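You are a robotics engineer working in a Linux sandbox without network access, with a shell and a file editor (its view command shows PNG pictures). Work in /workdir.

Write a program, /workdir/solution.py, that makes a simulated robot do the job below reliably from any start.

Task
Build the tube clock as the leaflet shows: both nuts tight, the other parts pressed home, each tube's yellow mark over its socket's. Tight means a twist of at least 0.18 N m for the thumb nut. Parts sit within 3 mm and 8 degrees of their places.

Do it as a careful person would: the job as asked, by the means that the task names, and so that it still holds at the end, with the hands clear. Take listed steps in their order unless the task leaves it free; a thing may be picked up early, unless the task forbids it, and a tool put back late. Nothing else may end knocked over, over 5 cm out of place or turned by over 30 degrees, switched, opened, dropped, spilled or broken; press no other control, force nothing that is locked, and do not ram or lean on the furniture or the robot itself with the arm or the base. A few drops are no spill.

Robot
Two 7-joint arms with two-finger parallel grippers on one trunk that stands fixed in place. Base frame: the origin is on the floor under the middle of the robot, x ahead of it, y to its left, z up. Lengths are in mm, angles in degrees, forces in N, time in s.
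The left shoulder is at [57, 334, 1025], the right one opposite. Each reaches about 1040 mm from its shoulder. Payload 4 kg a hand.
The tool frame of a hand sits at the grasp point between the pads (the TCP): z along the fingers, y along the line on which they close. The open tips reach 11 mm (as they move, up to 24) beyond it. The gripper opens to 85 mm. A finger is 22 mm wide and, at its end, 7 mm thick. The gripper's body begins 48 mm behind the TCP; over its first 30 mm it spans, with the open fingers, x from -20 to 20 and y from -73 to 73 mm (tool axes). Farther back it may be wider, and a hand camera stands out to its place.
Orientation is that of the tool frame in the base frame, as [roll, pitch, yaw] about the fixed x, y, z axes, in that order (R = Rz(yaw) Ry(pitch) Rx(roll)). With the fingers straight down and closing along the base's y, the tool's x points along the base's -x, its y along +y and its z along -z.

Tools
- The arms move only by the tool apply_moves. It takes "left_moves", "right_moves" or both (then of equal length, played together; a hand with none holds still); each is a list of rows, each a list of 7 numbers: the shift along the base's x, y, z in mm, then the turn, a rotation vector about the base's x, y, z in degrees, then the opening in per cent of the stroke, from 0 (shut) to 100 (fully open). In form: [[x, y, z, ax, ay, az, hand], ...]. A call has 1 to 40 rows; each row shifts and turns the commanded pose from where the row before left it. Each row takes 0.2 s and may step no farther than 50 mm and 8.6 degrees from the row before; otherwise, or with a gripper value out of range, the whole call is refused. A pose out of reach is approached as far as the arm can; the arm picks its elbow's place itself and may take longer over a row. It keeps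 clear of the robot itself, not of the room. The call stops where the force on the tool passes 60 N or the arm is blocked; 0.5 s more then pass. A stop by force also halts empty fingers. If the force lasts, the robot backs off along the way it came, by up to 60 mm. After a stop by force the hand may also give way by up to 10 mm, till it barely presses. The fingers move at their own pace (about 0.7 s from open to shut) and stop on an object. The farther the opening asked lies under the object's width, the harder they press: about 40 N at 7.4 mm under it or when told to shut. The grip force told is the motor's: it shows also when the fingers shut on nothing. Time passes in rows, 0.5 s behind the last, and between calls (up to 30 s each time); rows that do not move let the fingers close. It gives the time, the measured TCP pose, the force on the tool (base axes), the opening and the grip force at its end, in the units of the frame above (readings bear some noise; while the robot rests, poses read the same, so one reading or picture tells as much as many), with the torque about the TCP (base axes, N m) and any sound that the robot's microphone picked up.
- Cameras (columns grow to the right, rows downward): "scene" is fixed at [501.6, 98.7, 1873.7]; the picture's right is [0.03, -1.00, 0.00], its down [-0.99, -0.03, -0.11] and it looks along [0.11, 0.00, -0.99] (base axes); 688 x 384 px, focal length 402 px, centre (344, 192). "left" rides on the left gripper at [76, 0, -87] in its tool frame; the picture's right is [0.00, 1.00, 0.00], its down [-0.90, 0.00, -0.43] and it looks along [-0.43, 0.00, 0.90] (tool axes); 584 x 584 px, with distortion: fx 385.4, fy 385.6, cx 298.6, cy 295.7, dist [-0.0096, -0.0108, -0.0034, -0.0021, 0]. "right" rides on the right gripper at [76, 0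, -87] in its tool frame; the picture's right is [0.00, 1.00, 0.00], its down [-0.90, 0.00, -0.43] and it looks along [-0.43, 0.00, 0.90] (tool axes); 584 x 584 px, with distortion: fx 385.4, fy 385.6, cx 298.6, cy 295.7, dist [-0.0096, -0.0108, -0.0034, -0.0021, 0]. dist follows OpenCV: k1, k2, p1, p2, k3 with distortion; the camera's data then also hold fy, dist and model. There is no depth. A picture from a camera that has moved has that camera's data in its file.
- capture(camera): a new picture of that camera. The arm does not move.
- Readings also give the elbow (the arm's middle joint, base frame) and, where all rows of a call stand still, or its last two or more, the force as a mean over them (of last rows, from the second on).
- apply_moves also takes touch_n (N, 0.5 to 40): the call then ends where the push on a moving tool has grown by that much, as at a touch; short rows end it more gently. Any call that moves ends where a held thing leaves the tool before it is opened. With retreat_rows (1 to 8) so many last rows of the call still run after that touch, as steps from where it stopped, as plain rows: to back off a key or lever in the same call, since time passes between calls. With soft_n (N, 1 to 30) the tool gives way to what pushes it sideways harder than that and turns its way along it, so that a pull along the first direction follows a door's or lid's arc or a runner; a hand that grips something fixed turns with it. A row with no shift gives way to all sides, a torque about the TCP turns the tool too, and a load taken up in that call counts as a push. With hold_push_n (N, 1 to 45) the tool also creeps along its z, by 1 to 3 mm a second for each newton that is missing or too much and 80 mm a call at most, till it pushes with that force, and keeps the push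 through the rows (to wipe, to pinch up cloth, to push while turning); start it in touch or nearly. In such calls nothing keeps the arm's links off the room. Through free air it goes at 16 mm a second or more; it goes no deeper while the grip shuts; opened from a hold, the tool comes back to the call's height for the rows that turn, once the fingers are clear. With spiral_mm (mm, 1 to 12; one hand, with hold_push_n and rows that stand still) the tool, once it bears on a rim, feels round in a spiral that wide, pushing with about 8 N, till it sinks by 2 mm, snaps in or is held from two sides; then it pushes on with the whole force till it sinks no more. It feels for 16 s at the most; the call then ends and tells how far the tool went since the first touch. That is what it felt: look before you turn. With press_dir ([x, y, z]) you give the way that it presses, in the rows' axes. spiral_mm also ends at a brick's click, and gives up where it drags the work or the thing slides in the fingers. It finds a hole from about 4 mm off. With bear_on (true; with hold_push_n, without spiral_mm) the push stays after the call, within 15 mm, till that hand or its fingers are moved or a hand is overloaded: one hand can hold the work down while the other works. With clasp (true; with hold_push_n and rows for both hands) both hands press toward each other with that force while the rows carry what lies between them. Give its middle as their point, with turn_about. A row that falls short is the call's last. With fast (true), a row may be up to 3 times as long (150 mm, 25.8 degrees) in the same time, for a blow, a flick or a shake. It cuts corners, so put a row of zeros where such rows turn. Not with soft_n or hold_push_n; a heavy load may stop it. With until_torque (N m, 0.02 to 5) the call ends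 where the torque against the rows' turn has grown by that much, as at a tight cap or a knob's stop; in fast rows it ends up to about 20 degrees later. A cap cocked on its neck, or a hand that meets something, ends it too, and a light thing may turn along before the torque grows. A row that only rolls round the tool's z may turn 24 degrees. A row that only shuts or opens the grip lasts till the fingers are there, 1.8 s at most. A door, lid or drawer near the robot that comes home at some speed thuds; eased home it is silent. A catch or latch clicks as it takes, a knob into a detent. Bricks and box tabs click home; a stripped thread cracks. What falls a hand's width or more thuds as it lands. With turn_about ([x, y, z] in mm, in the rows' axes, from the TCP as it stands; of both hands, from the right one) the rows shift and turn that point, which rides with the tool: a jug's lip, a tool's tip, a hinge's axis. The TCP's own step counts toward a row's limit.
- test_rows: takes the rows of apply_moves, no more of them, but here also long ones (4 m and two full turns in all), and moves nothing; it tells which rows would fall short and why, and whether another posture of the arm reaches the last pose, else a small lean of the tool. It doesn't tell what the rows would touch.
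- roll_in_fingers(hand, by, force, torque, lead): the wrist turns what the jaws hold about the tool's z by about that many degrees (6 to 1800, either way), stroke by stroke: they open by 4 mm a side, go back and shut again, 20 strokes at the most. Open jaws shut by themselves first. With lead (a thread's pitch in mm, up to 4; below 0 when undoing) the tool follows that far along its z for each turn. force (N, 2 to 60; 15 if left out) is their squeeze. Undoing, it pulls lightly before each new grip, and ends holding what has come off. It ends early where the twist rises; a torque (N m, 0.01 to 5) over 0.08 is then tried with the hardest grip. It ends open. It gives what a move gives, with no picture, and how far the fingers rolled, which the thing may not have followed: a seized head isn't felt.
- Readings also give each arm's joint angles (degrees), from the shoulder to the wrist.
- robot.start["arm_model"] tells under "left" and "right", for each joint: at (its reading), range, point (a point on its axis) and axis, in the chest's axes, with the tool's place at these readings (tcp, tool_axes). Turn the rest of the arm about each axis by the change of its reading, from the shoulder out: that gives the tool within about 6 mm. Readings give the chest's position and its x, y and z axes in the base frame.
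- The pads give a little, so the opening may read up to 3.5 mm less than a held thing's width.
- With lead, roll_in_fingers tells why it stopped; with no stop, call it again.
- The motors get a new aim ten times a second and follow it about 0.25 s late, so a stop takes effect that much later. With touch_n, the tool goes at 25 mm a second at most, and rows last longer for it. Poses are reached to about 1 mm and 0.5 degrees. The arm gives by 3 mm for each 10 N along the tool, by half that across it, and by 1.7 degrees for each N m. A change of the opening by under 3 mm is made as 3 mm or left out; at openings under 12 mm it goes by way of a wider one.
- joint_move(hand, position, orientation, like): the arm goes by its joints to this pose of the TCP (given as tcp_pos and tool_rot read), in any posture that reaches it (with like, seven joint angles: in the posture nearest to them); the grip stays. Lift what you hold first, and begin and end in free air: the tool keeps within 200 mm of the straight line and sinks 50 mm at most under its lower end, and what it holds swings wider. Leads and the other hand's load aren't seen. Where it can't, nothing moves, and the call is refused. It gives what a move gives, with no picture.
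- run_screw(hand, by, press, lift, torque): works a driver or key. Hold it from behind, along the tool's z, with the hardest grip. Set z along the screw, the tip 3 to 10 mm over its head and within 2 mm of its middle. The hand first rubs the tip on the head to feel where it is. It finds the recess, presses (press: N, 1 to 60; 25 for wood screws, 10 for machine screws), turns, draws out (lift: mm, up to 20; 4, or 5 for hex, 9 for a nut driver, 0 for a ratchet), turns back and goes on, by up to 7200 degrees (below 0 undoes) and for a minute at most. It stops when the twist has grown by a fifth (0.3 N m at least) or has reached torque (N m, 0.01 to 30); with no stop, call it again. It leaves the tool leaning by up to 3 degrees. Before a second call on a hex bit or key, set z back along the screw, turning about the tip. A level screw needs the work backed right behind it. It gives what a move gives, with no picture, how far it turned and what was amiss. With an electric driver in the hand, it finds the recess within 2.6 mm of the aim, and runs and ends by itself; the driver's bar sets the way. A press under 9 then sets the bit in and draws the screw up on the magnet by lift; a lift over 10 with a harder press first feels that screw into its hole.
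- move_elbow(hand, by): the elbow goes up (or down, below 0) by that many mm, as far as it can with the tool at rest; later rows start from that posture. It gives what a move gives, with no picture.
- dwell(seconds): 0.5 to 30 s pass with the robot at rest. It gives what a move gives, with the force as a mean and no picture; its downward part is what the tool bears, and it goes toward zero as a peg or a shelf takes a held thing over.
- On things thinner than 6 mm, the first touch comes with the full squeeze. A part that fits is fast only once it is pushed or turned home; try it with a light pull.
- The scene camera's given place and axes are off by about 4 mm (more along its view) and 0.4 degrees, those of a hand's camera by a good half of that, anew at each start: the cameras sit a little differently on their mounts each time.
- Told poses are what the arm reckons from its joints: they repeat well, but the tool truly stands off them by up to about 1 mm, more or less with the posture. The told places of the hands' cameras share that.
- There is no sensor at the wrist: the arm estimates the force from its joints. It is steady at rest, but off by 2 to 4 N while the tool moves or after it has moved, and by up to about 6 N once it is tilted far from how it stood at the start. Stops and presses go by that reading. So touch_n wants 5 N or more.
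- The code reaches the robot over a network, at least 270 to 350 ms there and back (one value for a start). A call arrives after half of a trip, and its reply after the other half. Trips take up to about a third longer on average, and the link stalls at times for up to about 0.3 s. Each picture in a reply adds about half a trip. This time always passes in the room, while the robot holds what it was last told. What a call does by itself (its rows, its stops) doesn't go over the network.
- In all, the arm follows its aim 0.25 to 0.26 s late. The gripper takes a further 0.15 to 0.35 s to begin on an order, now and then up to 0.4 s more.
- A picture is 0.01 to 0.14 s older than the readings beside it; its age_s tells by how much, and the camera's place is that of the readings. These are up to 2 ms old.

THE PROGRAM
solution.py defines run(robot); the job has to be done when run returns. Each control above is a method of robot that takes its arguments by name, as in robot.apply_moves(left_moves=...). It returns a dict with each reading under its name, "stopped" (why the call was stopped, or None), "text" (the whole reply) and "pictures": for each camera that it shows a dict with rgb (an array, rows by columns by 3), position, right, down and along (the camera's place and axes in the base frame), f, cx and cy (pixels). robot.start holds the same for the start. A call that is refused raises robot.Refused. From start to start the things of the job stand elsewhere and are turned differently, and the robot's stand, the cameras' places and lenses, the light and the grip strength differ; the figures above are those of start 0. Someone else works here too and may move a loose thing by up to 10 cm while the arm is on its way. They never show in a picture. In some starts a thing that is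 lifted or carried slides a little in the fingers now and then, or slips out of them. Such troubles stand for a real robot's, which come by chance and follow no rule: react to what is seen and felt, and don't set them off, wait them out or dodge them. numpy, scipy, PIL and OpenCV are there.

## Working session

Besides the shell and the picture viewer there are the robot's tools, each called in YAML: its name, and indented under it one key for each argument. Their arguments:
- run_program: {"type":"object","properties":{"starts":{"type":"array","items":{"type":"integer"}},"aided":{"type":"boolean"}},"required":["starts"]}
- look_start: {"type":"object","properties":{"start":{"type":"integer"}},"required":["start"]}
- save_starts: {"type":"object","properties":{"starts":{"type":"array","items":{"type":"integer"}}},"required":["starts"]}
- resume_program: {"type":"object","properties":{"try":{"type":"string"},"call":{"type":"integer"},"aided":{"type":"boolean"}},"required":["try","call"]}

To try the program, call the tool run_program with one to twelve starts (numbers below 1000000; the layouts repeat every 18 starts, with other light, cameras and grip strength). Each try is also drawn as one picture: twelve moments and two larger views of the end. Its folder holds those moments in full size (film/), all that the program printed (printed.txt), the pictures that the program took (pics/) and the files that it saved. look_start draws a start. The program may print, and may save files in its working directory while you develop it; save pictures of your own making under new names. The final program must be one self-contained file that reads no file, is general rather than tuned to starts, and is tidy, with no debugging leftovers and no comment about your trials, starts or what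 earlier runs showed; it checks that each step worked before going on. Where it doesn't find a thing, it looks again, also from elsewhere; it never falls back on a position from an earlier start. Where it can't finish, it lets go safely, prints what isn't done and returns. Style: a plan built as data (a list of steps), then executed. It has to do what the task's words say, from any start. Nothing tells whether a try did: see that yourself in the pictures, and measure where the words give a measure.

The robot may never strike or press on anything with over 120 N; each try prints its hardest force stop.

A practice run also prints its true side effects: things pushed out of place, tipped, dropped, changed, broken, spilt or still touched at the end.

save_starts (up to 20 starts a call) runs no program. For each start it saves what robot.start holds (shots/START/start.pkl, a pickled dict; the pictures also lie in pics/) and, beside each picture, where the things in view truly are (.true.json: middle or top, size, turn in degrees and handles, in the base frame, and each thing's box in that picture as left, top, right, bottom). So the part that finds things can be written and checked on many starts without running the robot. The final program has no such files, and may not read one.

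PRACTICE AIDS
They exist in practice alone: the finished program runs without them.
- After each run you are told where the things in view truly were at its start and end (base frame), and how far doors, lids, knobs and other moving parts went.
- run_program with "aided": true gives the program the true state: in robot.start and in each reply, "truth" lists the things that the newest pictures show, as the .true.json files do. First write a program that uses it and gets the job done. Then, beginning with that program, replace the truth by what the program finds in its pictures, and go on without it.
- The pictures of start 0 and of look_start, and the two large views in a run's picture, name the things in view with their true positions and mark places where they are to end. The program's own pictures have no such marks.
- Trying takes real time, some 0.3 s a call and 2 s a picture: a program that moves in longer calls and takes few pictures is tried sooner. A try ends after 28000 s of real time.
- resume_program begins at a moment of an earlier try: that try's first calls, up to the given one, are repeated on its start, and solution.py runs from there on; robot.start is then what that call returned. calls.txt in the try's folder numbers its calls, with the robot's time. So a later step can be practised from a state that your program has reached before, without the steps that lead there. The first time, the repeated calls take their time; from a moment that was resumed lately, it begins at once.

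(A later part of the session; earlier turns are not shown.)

run_program:
  starts: [0]
  aided: true

```text
start 0: the program ran to its end; ended at 103 s after 53 calls; force stops 0; side effects: none; picture: runs/008_start0/film.png
truly, at the start (base frame, mm): cover plate middle [717.0, -220.0, 776.0], turned -90.0 degrees; driver module middle [610.0, -171.0, 770.0], turned -132.0 degrees; timer module middle [796.0, -26.0, 757.0], turned 5.0 degrees; power module middle [535.0, -155.0, 773.0], turned 156.0 degrees; thumb nut middle [544.0, -87.0, 769.0], turned 25.0 degrees; setting knob middle [532.0, -237.0, 770.0], turned 96.0 degrees; colon lamp middle [562.0, 264.0, 793.0], turned -90.0 degrees; thumb nut middle [660.0, -343.0, 769.0], turned 175.0 degrees; setting knob middle [593.0, -112.0, 770.0], turned 140.0 degrees; colon lamp middle [632.0, 264.0, 793.0], turned -90.0 degrees; number tube middle [554.0, 184.0, 772.0], turned -118.0 degrees; number tube middle [674.0, 384.0, 772.0], turned -175.0 degrees; number tube middle [733.0, 382.0, 772.0], turned -148.0 degrees; number tube middle [749.0, 223.0, 772.0], turned 175.0 degrees; number tube middle [632.0, 529.0, 760.0], turned 58.0 degrees; number tube middle [791.0, 179.0, 766.0], turned -3.0 degrees
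truly, at the end (base frame, mm): cover plate middle [717.0, -220.0, 776.0], turned -90.0 degrees; driver module middle [641.0, -133.0, 769.0], turned 134.0 degrees; timer module middle [796.0, -26.0, 757.0], turned 5.0 degrees; power module middle [535.0, -155.0, 773.0], turned 156.0 degrees; thumb nut middle [544.0, -87.0, 769.0], turned 25.0 degrees; setting knob middle [532.0, -237.0, 770.0], turned 96.0 degrees; colon lamp middle [562.0, 264.0, 793.0], turned -90.0 degrees; thumb nut middle [660.0, -343.0, 769.0], turned 175.0 degrees; setting knob middle [593.0, -112.0, 770.0], turned 140.0 degrees; colon lamp middle [632.0, 264.0, 793.0], turned -90.0 degrees; number tube middle [554.0, 184.0, 772.0], turned -118.0 degrees; number tube middle [674.0, 384.0, 772.0], turned -175.0 degrees; number tube middle [733.0, 382.0, 772.0], turned -148.0 degrees; number tube middle [749.0, 223.0, 772.0], turned 175.0 degrees; number tube middle [632.0, 529.0, 760.0], turned 58.0 degrees; number tube middle [791.0, 179.0, 766.0], turned -3.0 degrees
s the last pose from here)', 'right hand would fall short': 'row 2 (row 2: joint 4 at its end (1 is at the shoulder); short by 199.0 mm and 0.0 degrees; no clear posture reaches the last pose from here)', 'truth': [{'name': 'cover plate', 'centre': [717.0, -220.0, 776.0], 'size': [244.0, 48.0, 5.0], 'yaw': -90.0, 'tilt': 0, 'foot_top_z': [774.0, 779.0]}, {'name': 'driver module', 'centre': [610.0, -171.0, 770.0], 'size': [34.0, 24.0, 15.0], 'yaw': -132.0, 'tilt': 0, 'foot_top_z': [762.0, 777.0]}, {'name': 'timer module', 'centre': [796.0, -26.0, 757.0], 'size': [28.0, 28.0, 14.0], 'yaw': 5.0, 'tilt': 180, 'foot_top_z': [750.0, 764.0]}, {'name': 'power module', 'centre': [535.0, -155.0, 773.0], 'size': [32.0, 20.0, 22.0], 'yaw': 156.0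, 'tilt': 0, 'foot_top_z': [762.0, 783.0]}, {'name': 'thumb nut', 'centre': [544.0, -87.0, 769.0], 'size': [26.0, 26.0, 15.0], 'yaw': 25.0, 'tilt': 0, 'foot_top_z': [762.0, 777.0]}, {'name': 'setting knob', 'centre': [532.0, -237.0, 770.0], 'size': [22.0, 22.0, 17.0], 'yaw': 96.0, 'tilt': 0, 'foot_top_z': [762.0, 779.0]}, {'name': 'colon lamp', 'centre': [562.0, 264.0, 793.0], 'size': [12.0, 12.0, 54.0], 'yaw': -90.0, 'tilt': 0, 'foot_top_z': [766.0, 820.0]}, {'name': 'thumb nut', 'centre': [660.0, -343.0, 769.0], 'size': [26.0, 26.0, 15.0], 'yaw': 175.0, 'tilt': 0, 'foot_top_z': [762.0, 777.0]}, {'name': 'setting knob', 'centre': [593.0, -112.0, 770.0], 'size': [22.0, 22.0, 17.0], 'yaw': 140.0, 'tilt': 0, 'foot_top_z': [762.0, 779.0]}, {'name': 'colon lamp', 'centre': [632.0, 264.0, 793.0], 'size': [12.0, 12.0, 54.0], 'yaw': -90.0, 'tilt': 0, 'foot_top_z': [766.0, 820.0]}, {'name': 'number tube', 'centre': [554.0, 184.0, 772.0], 'size': [21.0, 21.0, 70.0], 'yaw': -118.0, 'tilt': 91, 'foot_top_z': [759.0, 785.0]}, {'name': 'number tube', 'centre': [674.0, 384.0, 772.0], 'size': [21.0, 21.0, 70.0], 'yaw': -175.0, 'tilt': 91, 'foot_top_z': [759.0, 785.0]}, {'name': 'number tube', 'centre': [733.0, 382.0, 772.0], 'size': [21.0, 21.0, 70.0], 'yaw': -148.0, 'tilt': 91, 'foot_top_z': [759.0, 785.0]}, {'name': 'number tube', 'centre': [749.0, 223.0, 772.0], 'size': [21.0, 21.0, 70.0], 'yaw': 175.0, 'tilt': 91, 'foot_top_z': [759.0, 785.0]}, {'name': 'number tube', 'centre': [632.0, 529.0, 760.0], 'size': [21.0, 21.0, 70.0], 'yaw': 58.0, 'tilt': 91, 'foot_top_z': [745.0, 775.0]}, {'name': 'number tube', 'centre': [791.0, 179.0, 766.0], 'size': [21.0, 21.0, 70.0], 'yaw': -3.0, 'tilt': 77, 'foot_top_z': [747.0, 786.0]}], 'pictures': {}}
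```

```bash
cd /workdir; ls; ls runs; cat runs/008_start0/log.txt | cut -c1-260 | head -100
```

```text
dev
pics
runs
shots
solution.py
start0
002_start0
003_start0
004_start0
006_start0
007_start0
008_start0
 r [559.7, -148.9, 949.7] [-179.9, -0.1, -149.8] F [-0.5, -0.5, -1.2] w 85.1 0.1 None 1.6
 r [560.1, -200.0, 899.5] [-180.0, -0.1, -179.9] F [0.2, -1.4, -1.0] w 85.1 0.0 None 3.8
calib [ 3.57 -2.29 -4.97 -0.11 -0.   -0.04] 0.8783358335494995
yaw -23.6000000001564
 r [560.0, -161.5, 899.8] [-180.0, -0.2, -179.9] F [1.2, -1.9, -2.4] w 85.1 0.0 None 7.7
 r [548.5, -159.6, 899.6] [-179.8, 0.0, -111.6] F [1.4, -2.1, -1.6] w 85.1 0.1 None 11.7
    > right hand out of reach, approached as far as the arm can: row 9 (row 9: joint 6, 7 at its end (1 is at the shoulder); short by 0.0 mm and 4.0 degrees)
 r [547.6, -160.8, 899.9] [-179.8, 0.1, -111.6] F [1.1, -1.2, -1.3] w 85.1 0.1 None 12.8
    > right hand out of reach, approached as far as the arm can: row 1 (row 1: joint 6, 7 at its end (1 is at the shoulder); short by 3.0 mm and 7.0 degrees)
 r [546.6, -161.8, 899.5] [179.7, -0.2, -111.6] F [0.8, -0.9, -1.9] w 85.1 0.1 None 13.8
    > right hand out of reach, approached as far as the arm can: row 1 (row 1: joint 6, 7 at its end (1 is at the shoulder); short by 6.0 mm and 7.0 degrees)
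fit [ 535.35 -155.4   762.99] 0.9371517896652222
grip r [546.7, -161.7, 899.5] [179.7, -0.2, -111.6] F [0.7, -0.9, -2.1] w 36.5 0.0 None 16.7
 r [546.7, -161.7, 899.5] [179.7, -0.2, -111.6] F [0.7, -1.0, -2.0] w 36.5 0.0 None 17.7
    > right hand out of reach, approached as far as the arm can: row 1 (row 1: joint 6, 7 at its end (1 is at the shoulder); short by 10.0 mm and 8.0 degrees)
grip r [546.7, -161.7, 899.5] [179.7, -0.2, -111.6] F [0.7, -1.0, -2.0] w 0.0 31.7 None 19.4
 r [545.4, -161.9, 933.2] [-179.8, 0.0, -111.7] F [-0.5, -0.8, -2.2] w 0.0 32.3 None 20.6
    > right hand out of reach, approached as far as the arm can: row 2 (row 2: joint 6, 7 at its end (1 is at the shoulder); short by 12.0 mm and 0.0 degrees)
inhand [ 0.92 -0.09  0.35 -0.04 -1.   -0.01] 0.35
 r [688.8, -13.9, 891.3] [-179.7, -1.0, 89.7] F [0.1, -0.8, -1.4] w 0.0 32.2 None 26.0
 r [689.5, -13.6, 833.2] [-179.9, -1.0, 89.8] F [0.7, -0.9, -2.4] w 0.0 31.6 None 27.5
base [ 0.37 -0.2   0.29  0.03  0.07 -0.1 ] 0.62
inhand [-0.47  0.04 -1.45  0.09 -4.24 -0.03] 0.29
err [-0.22 -1.07 -5.54  4.32 -0.14  0.03]
 r [688.5, -16.4, 827.6] [179.8, -5.1, 89.9] F [0.1, -1.7, -0.5] w 0.0 32.7 None 29.4
base [-0.09 -0.08  0.11  0.02  0.    0.07] 0.62
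inhand [ 0.79  0.   -1.09 -0.22 -0.18  0.1 ] 0.42
err [ 0.48 -0.87 -1.14  0.41  0.29  0.18]
 r [688.6, -17.3, 826.6] [179.9, -5.6, 89.9] F [-0.9, -1.3, -1.1] w 0.0 31.9 None 31.1
down r [688.8, -16.9, 823.4] [179.9, -5.6, 89.9] F [0.1, -1.6, -0.8] w 0.0 30.1 stopped in row 5 (right hand): the force on the tool changed by as much as was asked; the commanded pose now lies on the row's line, as far along as the tool got 33.1
    > stopped in row 5 (right hand): the force on the tool changed by as much as was asked; the commanded pose now lies on the row's line, as far along as the tool got
inhand [-0.12  0.08  0.59 -0.24  0.68  0.11] 0.47
err [-0.14 -0.03 -5.18 -0.76  0.5   0.32]
push r [687.8, -21.1, 822.9] [178.7, -6.3, 89.0] F [1.9, -0.3, -2.1] w 0.0 29.6 stopped in row 6 (right hand): it sank and bears again, or is held from two sides; the commanded pose is now the measured one 42.0
    > the right tool went since the first touch: [-1.2, -3.8, -0.4]
    > stopped in row 6 (right hand): it sank and bears again, or is held from two sides; the commanded pose is now the measured one
inhand [-0.57 -0.08  0.4  -0.06 -1.   -0.06] 0.36
base [-0.42 -0.15 -0.22  0.    0.05 -0.3 ] 0.61
err [-0.13  3.54 -4.4  -0.37  1.84  0.97]
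  truth power module [535.0, -155.0, 773.0] 156.0 0
grip r [687.8, -21.1, 822.9] [178.7, -6.3, 89.0] F [1.2, -1.8, -3.0] w 32.0 0.1 None 44.8
 r [687.3, -26.8, 872.2] [178.7, -6.3, 89.0] F [0.0, -2.3, -3.1] w 32.0 0.1 None 46.1
  truth power module [535.0, -155.0, 773.0] 156.0 0
 r [636.7, -126.2, 932.5] [178.4, -6.4, 89.0] F [0.5, 0.5, -1.9] w 32.0 0.0 None 48.1
grip r [636.7, -126.2, 932.6] [178.7, -6.3, 89.0] F [1.2, -0.1, -2.4] w 85.1 0.1 None 50.0
yaw 48.3000000001317
 r [588.5, -196.5, 889.3] [179.9, 30.3, -131.5] F [-0.3, -2.0, -2.4] w 85.1 0.1 None 54.5
 r [587.6, -196.1, 828.4] [179.8, 30.2, -131.6] F [-0.2, -1.8, -1.8] w 85.1 0.1 None 55.7
fit [ 610.51 -171.33  762.65] 0.8695899248123169
grip r [587.4, -196.3, 828.7] [179.9, 30.2, -131.7] F [-0.4, -1.9, -1.9] w 40.0 0.1 None 58.5
 r [602.5, -179.7, 789.7] [179.8, 30.2, -131.7] F [0.1, -1.7, -2.8] w 40.0 0.1 None 61.2
grip r [602.5, -179.9, 789.5] [179.8, 30.2, -131.7] F [0.1, -1.6, -2.7] w 24.0 39.2 None 62.8
 r [603.0, -179.4, 879.8] [179.9, 30.2, -131.7] F [0.1, -1.3, -3.1] w 24.0 40.0 None 64.6
inhand [-0.1  -0.02 -0.4   0.12  0.18 -0.09] 0.6
 r [632.3, -83.1, 883.3] [-180.0, 30.3, -117.5] F [0.5, -1.4, -1.7] w 24.0 39.1 None 67.2
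    > right hand out of reach, approached as far as the arm can: row 3 (row 3: joint 7 at its end (1 is at the shoulder); short by 25.0 mm and 4.0 degrees)
 r [632.1, -82.3, 883.1] [-180.0, 30.3, -117.5] F [0.5, -2.7, -2.0] w 24.0 39.6 None 68.2
    > right hand out of reach, approached as far as the arm can: row 1 (row 1: joint 7 at its end (1 is at the shoulder); short by 19.0 mm and 3.0 degrees)
base [-0.38 -1.58  0.92  0.01 -0.1   0.  ] 0.65
inhand [ 0.22  0.   -0.37  0.1   0.17  0.04] 0.68
err [ 50.74 182.74 -51.88   0.18   0.14  27.3 ]
 r [633.2, -81.8, 882.5] [-180.0, 30.3, -117.5] F [-0.3, -2.2, -1.2] w 24.0 40.1 None 69.9
    > right hand out of reach, approached as far as the arm can: row 1 (row 1: joint 7 at its end (1 is at the shoulder); short by 38.0 mm and 5.0 degrees)
base [ 0.08  0.5  -0.09  0.02 -0.11 -0.05] 0.7
inhand [ 0.01  0.   -0.02 -0.01 -0.01  0.04] 0.68
err [ 50.17 182.04 -51.24   0.15   0.02  27.31]
 r [632.9, -80.2, 882.3] [-180.0, 30.3, -117.5] F [-0.8, -1.9, -1.9] w 24.0 40.1 None 71.7
    > right hand out of reach, approached as far as the arm can: row 1 (row 1: joint 7 at its end (1 is at the shoulder); short by 38.0 mm and 5.0 degrees)
down r [633.5, -80.9, 869.8] [180.0, 30.3, -117.6] F [0.5, -1.1, -1.7] w 24.0 39.5 None 73.8
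inhand [ 0.19 -0.03 -0.19  0.08  0.01 -0.11] 0.71
err [ 49.87 181.54 -47.71   0.24   0.13  27.26]
push r [630.0, -79.6, 829.1] [179.8, 30.5, -119.6] F [0.6, -4.4, 5.2] w 24.0 40.2 None 94.2
    > right hand out of reach, approached as far as the arm can: row 6 (row 6: joint 7 at its end (1 is at the shoulder); short by 0.0 mm and 0.0 degrees)
    > the right tool went since the first touch: [-3.4, 0.7, -0.2]
inhand [-0.    0.07 -0.19 -0.43 -0.17  0.08] 0.74
base [ 0.55  0.78 -0.29 -0.15  0.02 -0.32] 0.6
err [ 53.84 181.35  -7.85  -0.56  -0.28  28.77]
  truth driver module [635.0, -69.0, 810.0] -120.0 1
grip r [629.9, -79.8, 829.1] [179.7, 30.6, -119.7] F [0.4, -1.9, -2.3] w 36.5 0.1 None 97.0
 r [616.3, -100.6, 867.2] [-179.9, 30.2, -118.5] F [0.4, -0.9, -3.2] w 36.5 0.0 None 98.4
  truth driver module [641.0, -133.0, 769.0] 134.0 175
 r [566.6, -200.9, 927.7] [179.9, 30.3, -118.8] F [-0.3, -2.0, -2.1] w 36.5 0.0 None 100.4
grip r [566.7, -200.5, 927.3] [179.7, 30.1, -118.8] F [-0.1, -2.0, -2.3] w 85.1 0.1 None 102.4
```

```bash
cd /workdir; cat solution.py; cat dev/exp.py
```

```text
exec(open('/workdir/dev/exp.py').read())
def run(robot):
    a=A(robot,'right')
    B=shift(663,49.5,763.8)@turn('z',-90)
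    for name,T in (('power',shift(535.4,-155.5,763)@turn('z',156.4)),('driver',shift(610.5,-171.5,763)@turn('z',-131.7))):
        sh=SHAPES[name]; x,L,W,_=MODULES[name]
        tilt=0 if name=='power' else 30
        # tool in part frame: tool x (camera) on the part's +x side, leaning to +x
        tip=tip_depth(2*W)
        g=shift(0,0,1.5+11*np.sin(np.radians(tilt)))@turn('y',tilt)@frame(np.diag([1.,-1,-1]))@shift(0,0,-tip)
        if name=='power':
            a.go(shift(560,-150,950)@down(30)); a.look(); a.go(shift(560,-200,900)@down(0)); a.look(); a.calib()
            print(robot.test_rows(right_moves=[[0,0,0,0,0,-170,100],[400,0,0,0,0,0,100]]))
            g=g@turn('z',180) if False else g
        pre=T@g@shift(0,0,-45)
        log('yaw',np.degrees(np.arctan2(-pre[1,0],-pre[0,0])))
        if name=='power': a.go(shift(560,-160,900)@down(0)); pre=pre@turn('z',180); g=g@turn('z',180); a.go(shift(540,-160,900)@down(120),); a.go(shift(0,0,30)@pre)
        else: a.go(shift(0,0,60)@pre)
        a.go(pre); v=a.look()
        T,met=fit_edges(sh,T,[v],firmness([2,2,1,.1,.1,2]),(6,4,3,2,2),.7,others=a.others()); log('fit',T[:3,3],met); save(name+'0',v,[(sh,T)],size=400)
        a.grip(2*W+16); a.go(T@g,step=15,touch_n=10); a.grip(0)
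        a.go(shift(0,0,90)@a.aim,step=25); v=a.look(); G=inhand(a,v,sh,inv(g)); save(name+'1',v,[(sh,a.tool@G)],size=400,pad=30)
        goal=B@shift(x,REAR_Y,31)
        a.go(shift(0,0,70)@goal@inv(G)); a.go(shift(0,0,12)@goal@inv(G),step=20)
        for k in range(2):
            v=a.look(); B=findbase(a,v,B,[(sh,a.tool@G)]); G=inhand(a,v,sh,G); goal=B@shift(x,REAR_Y,31)
            d=gap(a.tool@G,shift(0,0,9)@goal); log('err',d); a.go(nudged(a.aim,gap(a.tool,shift(0,0,9)@goal@inv(G))))
        save(name+'2',v,[(sh,a.tool@G),(BASE,B)],s=1.5,box=(0,0,584,584))
        a.go(shift(0,0,-12)@a.aim,step=2,touch_n=6,tag='down'); v=a.look(); G=inhand(a,v,sh,G); log('err',gap(a.tool@G,goal))
        a.push(hold_push_n=25,spiral_mm=3,press_dir=[0,0,-1]); v=a.look(); G=inhand(a,v,sh,G); B=findbase(a,v,B,[(sh,a.tool@G)],(5,3,2,2)); log('err',gap(a.tool@G,B@shift(x,REAR_Y,31))); truth(a,name)
        save(name+'3',v,[(sh,a.tool@G)],size=400,pad=30)
        a.grip(2*W+12); a.go(a.aim@shift(0,0,-50)); v=a.look(); save(name+'4',v,[(sh,B@shift(x,REAR_Y,31))],size=400,pad=30); truth(a,name)
        a.go(shift(-50,-100,60)@a.aim); a.grip(85)
exec(open('/workdir/dev/lib.py').read())
LOG=open('log.txt','a')
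def log(*a): print(*a,file=LOG,flush=True)
def down(yaw=0,tilt=0): return turn('z',yaw)@turn('y',-tilt)@frame(np.diag([-1.,1,-1]))
class A:
    n=0
    def __init__(s,robot,h):
        s.robot=robot;s.h=h;s.r=robot.start;s.aim=s.told();s.X=MOUNT;s.g=100;s.pics=[robot.start['pictures'][h]] if h in robot.start['pictures'] else []
    def told(s): return frame(Rotation.from_euler('xyz',s.r[s.h+'_tool_rot'],degrees=True).as_matrix(),s.r[s.h+'_tcp_pos'])
    def take(s,r,tag=''):
        s.r=r;h=s.h
        log(tag,h[0],r[h+'_tcp_pos'],r[h+'_tool_rot'],'F',r[h+'_contact_force'],'w',r[h+'_width'],r[h+'_gripper_force'],r['stopped'],r['t'])
        for l in r['text'].split('\n'):
            if not l.startswith(('left_','right_','t:','chest','right joints','left joints')): log('    >',l)
        d=gap(s.aim,s.told())
        if r['stopped'] or np.linalg.norm(d[:3])>2.5 or np.linalg.norm(d[3:])>1: s.aim=s.told()
        return r
    def rows(s,T,step=45,wind=0):
        d=gap(s.aim,T)
        if wind:
            Q=turn(T[:3,2],wind/2)@frame(s.aim[:3,:3]); mid=frame(Q[:3,:3],(s.aim[:3,3]+T[:3,3])/2)
            return s.rows(mid,step)+s.rows(T,step)
        n=int(max(1,np.ceil(np.linalg.norm(d[:3])/step),np.ceil(np.linalg.norm(d[3:])/8)));s.aim=T.copy()
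        return [[float(v) for v in d/n]+[float(s.g)]]*n
    def go(s,*Ts,step=45,tag='',wind=0,still=0,**k):
        R=[r for T in Ts for r in s.rows(T,step,wind)]+[[0,0,0,0,0,0,s.g]]*still
        for i in range(0,len(R),40):
            r=s.robot.apply_moves(**{s.h+'_moves':R[i:i+40]},**k)
        return s.take(r,tag)
    def call(s,name,**k):
        r=getattr(s.robot,name)(hand=s.h,**k); s.take(r,name); s.aim=s.told(); return r
    def grip(s,mm):
        s.g=float(np.clip(mm/85*100,0,100)); return s.go(s.aim,still=1,tag='grip')
    def push(s,n=5,tag='push',**k):
        r=s.go(s.aim,still=n,tag=tag,**k); s.aim=s.told(); return r
    @property
    def w(s): return s.r[s.h+'_width']
    def look(s,name=None):
        c=s.robot.capture(camera=s.h);p=c['pictures'][s.h];v=View(p);s.tool=v.told@inv(MOUNT);v.T=s.tool@s.X;A.n+=1
        if s.w>84: s.pics.append(p)
        pickle.dump({'pic':p,'T':v.T,'tool':s.tool,'w':s.w,'truth':c.get('truth')},open('%s.pkl'%(name or 'v%03d'%A.n),'wb'))
        s.truth=c.get('truth')
        return v
    def calib(s):
        s.X,met=find_mount(s.pics,85.1);log('calib',gap(MOUNT,s.X),met)
    def others(s): return [(hand_shape(s.w),s.tool)]
def hand_shape(w):
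    t=tip_depth(w)
    return Shape([b for s in(-1,1) for b in (box(11.5,sorted((s*(w/2-.3),s*(w/2+7.5))),(t-38,t+.3),'k',False),box(7,sorted((s*(w/2+6),s*(w/2+14))),(t-45,t),'k',False),box(20,sorted((s*(w/2+.5),s*(w/2+50))),(-60,t-30),'k',False))]+[box(20,40,(-80,-46),'k',False)])
def save(name,v,items,**k): cv2.imwrite(name+'.png',overlay(v,items,**k))
def findbase(a,v,B,others=(),reaches=(12,9,7,5,3,2,2)):
    B2,met=fit_edges(BASE,B,[v],firmness([3,3,3,.1,.1,1]),reaches,1.5,others=a.others()+list(others)); log('base',gap(B,B2),round(met,2)); return B2
def inhand(a,v,sh,G,sig=(2,.3,2,.5,3,.5)):
    """G: part in tool frame"""
    T=a.tool@G; T2,met=fit_edges(sh,T,[v],firmness(sig,a.tool),(6,4,3,2,2,2),.7,others=a.others()); G2=inv(a.tool)@T2; log('inhand',gap(G,G2),round(met,2)); return G2
def truth(a,name):
    for t in a.truth or []:
        if name in t['name']: log('  truth',t['name'],t['centre'],t['yaw'],t['tilt'])
```

```bash
cd /workdir; for f in dev/src/*.py; do echo "#### $f"; cat $f; done
```

```text
#### dev/src/0_head.py
import itertools

import cv2
import numpy as np
from scipy import ndimage
from scipy.spatial import ConvexHull
from scipy.spatial.transform import Rotation

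#### dev/src/a_geo.py
# ---------------------------------------------------------------- poses

UP = np.array([0.0, 0.0, 1.0])


def unit(v):
    v = np.asarray(v, float)
    return v / (np.linalg.norm(v, axis=-1, keepdims=True) + 1e-12)


def frame(R=None, p=(0, 0, 0)):
    T = np.eye(4)
    if R is not None:
        T[:3, :3] = R
    T[:3, 3] = p
    return T


def shift(x=0.0, y=0.0, z=0.0):
    return frame(None, (x, y, z))


def turn(axis, degrees):
    if isinstance(axis, str):
        axis = np.eye(3)["xyz".index(axis)]
    return frame(cv2.Rodrigues(unit(axis) * np.radians(degrees))[0])


def inv(T):
    return frame(T[:3, :3].T, -T[:3, :3].T @ T[:3, 3])


def put(T, points):
    return np.asarray(points, float) @ T[:3, :3].T + T[:3, 3]


def rotvec(R):
    return Rotation.from_matrix(R[:3, :3]).as_rotvec(degrees=True)


def nudged(T, step):
    """T shifted by step[:3] (mm) and turned about its own origin by step[3:] (degrees)."""
    R = cv2.Rodrigues(np.radians(np.asarray(step[3:], float)))[0]
    return frame(R @ T[:3, :3], T[:3, 3] + step[:3])


def gap(A, B):
    """The step that takes pose A to pose B."""
    return np.r_[B[:3, 3] - A[:3, 3], rotvec(B[:3, :3] @ A[:3, :3].T)]


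def angle(a, b):
    return float(np.degrees(np.arccos(np.clip(unit(a) @ unit(b), -1, 1))))


def axes_zy(z, y):
    """The rotation whose z axis is z and whose y axis lies nearest to y."""
    z = unit(z)
    x = unit(np.cross(y, z))
    return np.array([x, np.cross(z, x), z]).T

#### dev/src/b_shapes.py
# ---------------------------------------------------------------- shapes

class Solid:
    """A convex piece of a part, with its colour; 'edges' tells whether its outline is crisp."""

    def __init__(self, points, colour, edges=True):
        points = np.asarray(points, float)
        hull = ConvexHull(points)
        self.colour, self.points = colour, points[hull.vertices]
        self.planes = hull.equations[np.unique(hull.equations.round(4) + 0.0, axis=0, return_index=True)[1]]
        self.triangles, self.facing = points[hull.simplices], hull.equations[:, :3]
        self.centre = (self.points.min(0) + self.points.max(0)) / 2
        self.radius = np.linalg.norm(self.points - self.centre, axis=1).max()
        self.edges = [np.r_[points[np.delete(corners, k)].ravel(), self.facing[i], self.facing[j]]
                      for i, corners in enumerate(hull.simplices) for k, j in enumerate(hull.neighbors[i])
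                      if edges and i < j and self.facing[i] @ self.facing[j] < 0.9995]

    def entry(self, origins, directions):
        """For each ray, the multiple of its direction at which it enters the solid (inf if never)."""
        height = origins @ self.planes[:, :3].T + self.planes[:, 3]
        rate = directions @ self.planes[:, :3].T
        t = -height / np.where(np.abs(rate) < 1e-9, 1e-9, rate)
        enter = np.where(rate <= -1e-9, t, -np.inf).max(1)
        leave = np.where(rate > -1e-9, t, np.inf).min(1)
        return np.where((enter < leave) & (leave > 0), enter, np.inf)

    def distance(self, points):
        return (points @ self.planes[:, :3].T + self.planes[:, 3]).max(1)


def box(x, y, z, colour, edges=True):
    """Each of x, y and z is a (from, to) pair, or a half width about zero."""
    spans = [(-s, s) if np.isscalar(s) else s for s in (x, y, z)]
    return Solid(list(itertools.product(*spans)), colour, edges)


def lathe(profile, colour, at=(0, 0), sides=24, edges=True, phase=0.0):
    """A round piece about an upright axis; profile is a list of (radius, z)."""
    a = np.radians(phase) + np.arange(sides) * 2 * np.pi / sides
    rings = [np.c_[at[0] + r * np.cos(a), at[1] + r * np.sin(a), np.full(sides, z)] for r, z in profile]
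    return Solid(np.vstack(rings), colour, edges)


class Shape:
    """A rigid thing made of solids, in its own frame."""

    def __init__(self, solids):
        self.solids = solids
        self.corners = np.vstack([s.points for s in solids])
        self.centre = (self.corners.min(0) + self.corners.max(0)) / 2
        self.radius = np.linalg.norm(self.corners - self.centre, axis=1).max()
        self.edges = np.array([e for s in solids for e in s.edges]).reshape(-1, 4, 3)

    def blocks(self, points, eye):
        """Which of the points this shape hides from the eye."""
        rays = eye - points
        reach = np.linalg.norm(rays, axis=1)
        rays = rays / reach[:, None]
        origins, hidden = points + 0.15 * rays, np.zeros(len(points), bool)
        for solid in self.solids:
            near = np.flatnonzero(~hidden & (np.linalg.norm(np.cross(solid.centre - origins, rays), axis=1)
                                             < solid.radius))
            if len(near):
                hidden[near] = solid.entry(origins[near], rays[near]) < reach[near]
        return hidden

    def outline(self, eye, spacing):
        """Points on the solids' outlines as far as they show from the eye, and the outlines' directions."""
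        a, b, n0, n1 = self.edges.transpose(1, 0, 2)
        sight = unit(eye - (a + b) / 2)
        shown = (n0 * sight).sum(1) * (n1 * sight).sum(1) < 0
        a, b = a[shown], b[shown]
        ends = np.cumsum(np.linalg.norm(b - a, axis=1))
        marks = np.arange(spacing / 2, ends[-1], spacing)
        k = np.searchsorted(ends, marks)
        along = unit(b - a)[k]
        points = b[k] - along * (ends[k] - marks)[:, None]
        seen = ~self.blocks(points + 0.03 * unit(n0 + n1)[shown][k], eye)
        return points[seen], along[seen]

    def distance(self, points):
        return np.min([s.distance(points) for s in self.solids], axis=0)

#### dev/src/c_view.py
# ---------------------------------------------------------------- pictures

class View:
    """A picture with its distortion taken out, and the pose of its camera."""

    def __init__(self, picture, pose=None):
        self.K = np.array([[picture["f"], 0, picture["cx"]],
                           [0, picture.get("fy", picture["f"]), picture["cy"]], [0, 0, 1.0]])
        self.rgb = np.ascontiguousarray(picture["rgb"])
        self.size = self.rgb.shape[1::-1]
        if picture.get("dist") is not None:
            maps = cv2.initUndistortRectifyMap(self.K, np.array(picture["dist"], float), None, self.K,
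                                               self.size, cv2.CV_32FC1)
            self.rgb = cv2.remap(self.rgb, *maps, cv2.INTER_CUBIC, borderMode=cv2.BORDER_REPLICATE)
        u, _, vt = np.linalg.svd(np.array([picture["right"], picture["down"], picture["along"]]).T)
        self.told = frame(u @ vt, picture["position"])
        self.T = self.told if pose is None else pose
        self.free = np.ones(self.rgb.shape[:2], bool)
        self.smooth = cv2.GaussianBlur(self.rgb.astype(np.float32), (0, 0), 0.6)

    @property
    def eye(self):
        return self.T[:3, 3]

    def pixel(self, points, T=None):
        T = self.T if T is None else T
        q = (np.asarray(points, float) - T[:3, 3]) @ T[:3, :3]
        return q[..., :2] / np.maximum(q[..., 2:], 1.0) * np.diag(self.K)[:2] + self.K[:2, 2]

    def rays(self, pixels):
        q = (np.asarray(pixels, float) - self.K[:2, 2]) / np.diag(self.K)[:2]
        return unit(np.concatenate([q, np.ones(q.shape[:-1] + (1,))], -1) @ self.T[:3, :3].T)

    def on_level(self, pixels, z):
        d = self.rays(pixels)
        return self.eye + d * ((z - self.eye[2]) / np.minimum(d[..., 2:], -1e-3))

    def shows(self, pixels, margin=3):
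        u, v = np.rint(pixels[..., 0]).astype(int), np.rint(pixels[..., 1]).astype(int)
        inside = (u >= margin) & (v >= margin) & (u < self.size[0] - margin) & (v < self.size[1] - margin)
        return inside & self.free[np.clip(v, 0, self.size[1] - 1), np.clip(u, 0, self.size[0] - 1)]


def sample(image, pixels):
    """The image's values at a two-dimensional array of pixels."""
    return cv2.remap(image, pixels.astype(np.float32), None, cv2.INTER_LINEAR, borderMode=cv2.BORDER_REPLICATE)


def edge_matches(view, points, along, reach):
    """Near each projected edge point, the picture's own edge: its pixel, the normal and a weight."""
    uv = view.pixel(points)
    tangent = view.pixel(points + 0.5 * along) - uv
    keep = view.shows(uv, reach + 2) & (np.linalg.norm(tangent, axis=1) > 0.1)
    points, uv, tangent = points[keep], uv[keep], unit(tangent[keep])
    if not len(uv):
        return points, uv, uv, np.zeros(0)
    normal = tangent[:, ::-1] * [1, -1]
    steps = np.arange(-reach - 1, reach + 1.01, 0.5)
    across = uv[:, None] + steps[:, None] * normal[:, None]
    profile = sum(sample(view.smooth, across + s * tangent[:, None]) for s in (-1.2, 0, 1.2)) / 3
    slope = np.linalg.norm(profile[:, 2:] - profile[:, :-2], axis=2)
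    inner, steps = slope[:, 1:-1], steps[2:-2]
    peak = (inner >= slope[:, :-2]) & (inner > slope[:, 2:])
    merit = peak * np.sqrt(inner) * np.exp(-0.5 * (steps / (0.7 * reach)) ** 2)
    k, n = merit.argmax(1), np.arange(len(uv))
    a, b, c = slope[n, k], slope[n, k + 1], slope[n, k + 2]
    offset = steps[k] + 0.25 * np.clip((a - c) / np.minimum(a - 2 * b + c, -1e-6), -2, 2)
    weight = np.clip((b - 4) / 16, 0, 1) * peak[n, k]
    return points, uv + offset[:, None] * normal, normal, weight

#### dev/src/d_fit.py
# ---------------------------------------------------------------- fitting shapes to pictures

def firmness(sigmas, R=np.eye(3)):
    """The weight matrix of a pose that is known to within these spreads (mm, degrees) along the axes R."""
    A = np.kron(np.eye(2), R[:3, :3])
    return A @ np.diag(np.asarray(sigmas, float) ** -2) @ A.T


def edge_terms(shape, T, view, reach, spacing, others=()):
    """How the shape's edges at pose T miss those in the picture: slopes, misses (pixels) and weights."""
    points, along = shape.outline(put(inv(T), view.eye), spacing)
    points, along = put(T, points), along @ T[:3, :3].T
    for other, pose in others:
        seen = ~other.blocks(put(inv(pose), points), put(inv(pose), view.eye))
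        points, along = points[seen], along[seen]
    points, found, normal, weight = edge_matches(view, points, along, reach)
    uv = view.pixel(points)
    slope = np.stack([((view.pixel(points + 0.01 * e) - uv) * normal).sum(1) * 100 for e in np.eye(3)], 1)
    return np.c_[slope, np.radians(np.cross(points - T[:3, 3], slope))], ((found - uv) * normal).sum(1), weight


def fit_edges(shape, T, views, prior, reaches=(4, 3, 2, 2), spacing=1.2, others=(), anchor=None):
    """Draws the shape onto the pictures' edges. Gives the pose and the share of its edges that were met."""
    anchor, met = T if anchor is None else anchor, 0.0
    for reach in reaches:
        J, miss, weight = map(np.concatenate, zip(*(edge_terms(shape, T, v, reach, spacing, others) for v in views)))
        if len(miss) < 12:
            return T, 0.0
        step = np.zeros(6)
        for width in (0.6, 0.4, 0.3):
            w = weight / (1 + ((miss - J @ step) / (width * reach)) ** 2) ** 2
            step = np.linalg.solve(J.T @ (J * w[:, None]) + prior, J.T @ (w * miss) - prior @ gap(anchor, T))
        T = nudged(T, step)
        met = float(np.mean((np.abs(miss - J @ step) < 0.8) * weight))
    return T, met


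def edge_sweep(shape, T, view, offsets, spacing=1.5):
    """For each shift of the shape, how strong the picture's edges are along its outline."""
    points, along = shape.outline(put(inv(T), view.eye), spacing)
    points, along = put(T, points), along @ T[:3, :3].T
    seen = view.shows(view.pixel(points))
    points, along = points[seen], along[seen]
    normal = unit(view.pixel(points + 0.5 * along) - view.pixel(points))[:, ::-1] * [1, -1]
    uv = view.pixel(points + offsets[:, None])
    slope = np.linalg.norm(sample(view.smooth, uv + normal) - sample(view.smooth, uv - normal), axis=2)
    return np.sqrt(np.minimum(slope, 60)).mean(1)


def lattice(*axes):
    return np.array(list(itertools.product(*axes)), float)


# ---------------------------------------------------------------- the hand

MOUNT = frame(np.array([[0, 1, 0], [-0.9031, 0, -0.4294], [-0.4294, 0, 0.9031]]).T, (75.7, 0, -87))
STROKE = 85.0


def tip_depth(width):
    """How far the finger tips reach beyond the TCP at this opening."""
    return np.sqrt(57.15 ** 2 - (width / 2 - 6) ** 2) - 33.1


def pads(width):
    """The two finger pads as the hand's camera sees them, in the tool frame."""
    tip, arc = tip_depth(width), np.radians(np.linspace(0, 90, 5))
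    rim = [(11, tip - 37.5)] + list(zip(6.3 + 4.7 * np.cos(arc), tip - 4.7 + 4.7 * np.sin(arc)))
    solids = []
    for side in (-1, 1):
        def span(a, b):
            return sorted((side * (width / 2 + a), side * (width / 2 + b)))
        solids += [Solid([(s * x, y, z) for x, z in rim for s in (-1, 1) for y in span(*layer)], "black")
                   for layer in ((0, 1.5), (1.5, 6.55))]
        solids += [box(13.5, span(1.5, 30), (tip - 70, tip - 39), "black", False),
                   box(6.5, span(6.7, 13), (tip - 45, tip - 8), "black", False)]
    return Shape(solids)


def find_mount(pictures, width):
    """The camera's pose in the tool frame, from the open fingers, which stay put from picture to picture."""
    views, shape, T = [View(p, MOUNT) for p in pictures], pads(width), np.eye(4)
    mean = View(dict(pictures[0], rgb=np.mean([p["rgb"] for p in pictures], 0).astype(np.uint8)), MOUNT)
    offsets = lattice(np.arange(-10, 10.1, 0.5), np.arange(-10, 10.1, 0.5), np.arange(-10, 10.1, 1.25))
    offsets = offsets @ MOUNT[:3, :3].T
    T[:3, 3] = offsets[edge_sweep(shape, T, mean, offsets).argmax()]
    T, met = fit_edges(shape, T, views, firmness([4, 4, 4, 0.1, 0.1, 0.1]), (3, 2, 2, 2), 1.0)
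    return inv(T) @ MOUNT, met

#### dev/src/e_kit.py
# ---------------------------------------------------------------- the kit
# Every part has z up and its front towards -y as it sits in the finished clock, with z = 0 at its foot.

BOARD_Z, SOCKET_Z, SOCKET_Y, REAR_Y = 28.5, 39.0, -31.0, 26.0
TUBE_XS, LAMP_XS = (-102.5, -73.5, -14.5, 14.5, 73.5, 102.5), (-44.0, 44.0)
POST_XS, SHAFT_XS = (-108.0, 108.0), (-31.0, 31.0)
MODULES = {"driver": (-63.0, 17, 12, "green"), "timer": (0.0, 14, 14, "navy"), "power": (63.0, 16, 10, "red")}


def about(middle, half):
    return middle - half, middle + half


def base_shape():
    solids = [box(128, 58, (0, 27), "brown", False), box(122.1, 52.8, (BOARD_Z - 0.05, BOARD_Z), "black")]
    rim = (SOCKET_Z - 0.05, SOCKET_Z)
    for x in TUBE_XS:
        solids += [box(about(x, 12), about(SOCKET_Y, 12), (BOARD_Z, rim[0]), "white", False),
                   box(about(x, 5.8), about(SOCKET_Y, 3.3), rim, "grey")]
    for x in LAMP_XS:
        solids += [box(about(x, 7), about(SOCKET_Y, 7), (BOARD_Z, rim[0]), "white", False),
                   lathe([(3.27, z) for z in rim], "grey", (x, SOCKET_Y))]
    for x in POST_XS:
        solids += [lathe([(6, BOARD_Z), (6, 57)], "brass", (x, REAR_Y), 6, phase=30),
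                   lathe([(3, 57), (3, 72.7), (2, 73.7)], "silver", (x, REAR_Y), 16)]
    for x in SHAFT_XS:
        solids += [box(about(x, 6.2), about(REAR_Y, 6.2), (BOARD_Z, 38.5), "green"),
                   lathe([(4.4, 38.5), (4.4, 62.5)], "silver", (x, REAR_Y), 16),
                   lathe([(2.9, 62.5), (2.9, 72.9), (2.2, 73.6)], "silver", (x, REAR_Y), 16)]
    for x, length, width, colour in MODULES.values():
        solids.append(box(about(x, length + 2), about(REAR_Y, width + 2), (BOARD_Z, BOARD_Z + 0.05), colour))
        for y in about(REAR_Y, width - 3.5):
            solids += [box(about(x, length - 2), about(y, 2.4), (BOARD_Z + 0.1, 31), "black"),
                       box(about(x, length - 4), about(y, 0.7), (31, 37), "brass", False)]
    return Shape(solids)


def module_shape(name, *fittings):
    _, length, width, colour = MODULES[name]
    solids = [box(length, width, (8.5, 10), colour), *fittings]
    for y in about(0, width - 3.5):
        solids += [box(length - 1.05, about(y, 3.5), (0, 8.5), "black"),
                   box(length - 3.9, about(y, 1.05), (-0.05, 0), "black")]
    return Shape(solids)


def tube_shape():
    peg = [(sx * (5.5 - cut), sy * (3 - cut), z) for sx in (-1, 1) for sy in (-1, 1)
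           for cut, z in ((1.1, 0), (0, 1.8), (0, 8))]
    return Shape([Solid(peg, "black"), lathe([(10.1, 8), (10.1, 19)], "black"),
                  box(3, (-10.6, -9), (10.5, 16.5), "yellow"),
                  lathe([(7.9, 20.7), (7.9, 57.3)], "smoke")])


def plate_shape():
    holes = [lathe([(radius, 4), (radius, 4.03)], "grey", (x, 0)) for xs, radius in ((POST_XS, 3.5), (SHAFT_XS, 5.15))
             for x in xs]
    return Shape([box(122, 24, (0, 4), "brass"), *holes])


SHAPES = {
    "driver": module_shape("driver", box((-14.4, 3.7), 3.5, (10, 12.2), "black"), box((9.5, 14.5), 6, (10, 15.3), "white")),
    "timer": module_shape("timer", lathe([(7, 10), (7, 13.8)], "silver", (-4, 0))),
    "power": module_shape("power", box((-12.5, -1.7), 5.4, (10, 16), "yellow"),
                          lathe([(4.9, 10), (4.9, 21.1), (4.3, 21.7)], "black", (8, 0))),
    "plate": plate_shape(),
    "nut": Shape([lathe([(7, 0), (7, 5)], "silver"), lathe([(12.7, 5), (12.7, 14.5), (12.2, 15)], "silver"),
                  lathe([(3.15, -0.05), (3.15, 15.05)], "black")]),
    "knob": Shape([lathe([(11, 0), (9.95, 15.5), (8.5, 17)], "black"), lathe([(7.6, 17), (7.6, 17.2)], "yellow")]),
    "lamp": Shape([lathe([(2.2, 0), (3, 1.2), (3, 8)], "black", sides=16), lathe([(5.7, 8), (5.7, 22)], "black"),
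                   lathe([(5.5, 22), (5.5, 49.7), (4.5, 51.6), (3, 53.8)], "orange")]),
    "tube": tube_shape(),
}
BASE = base_shape()
```

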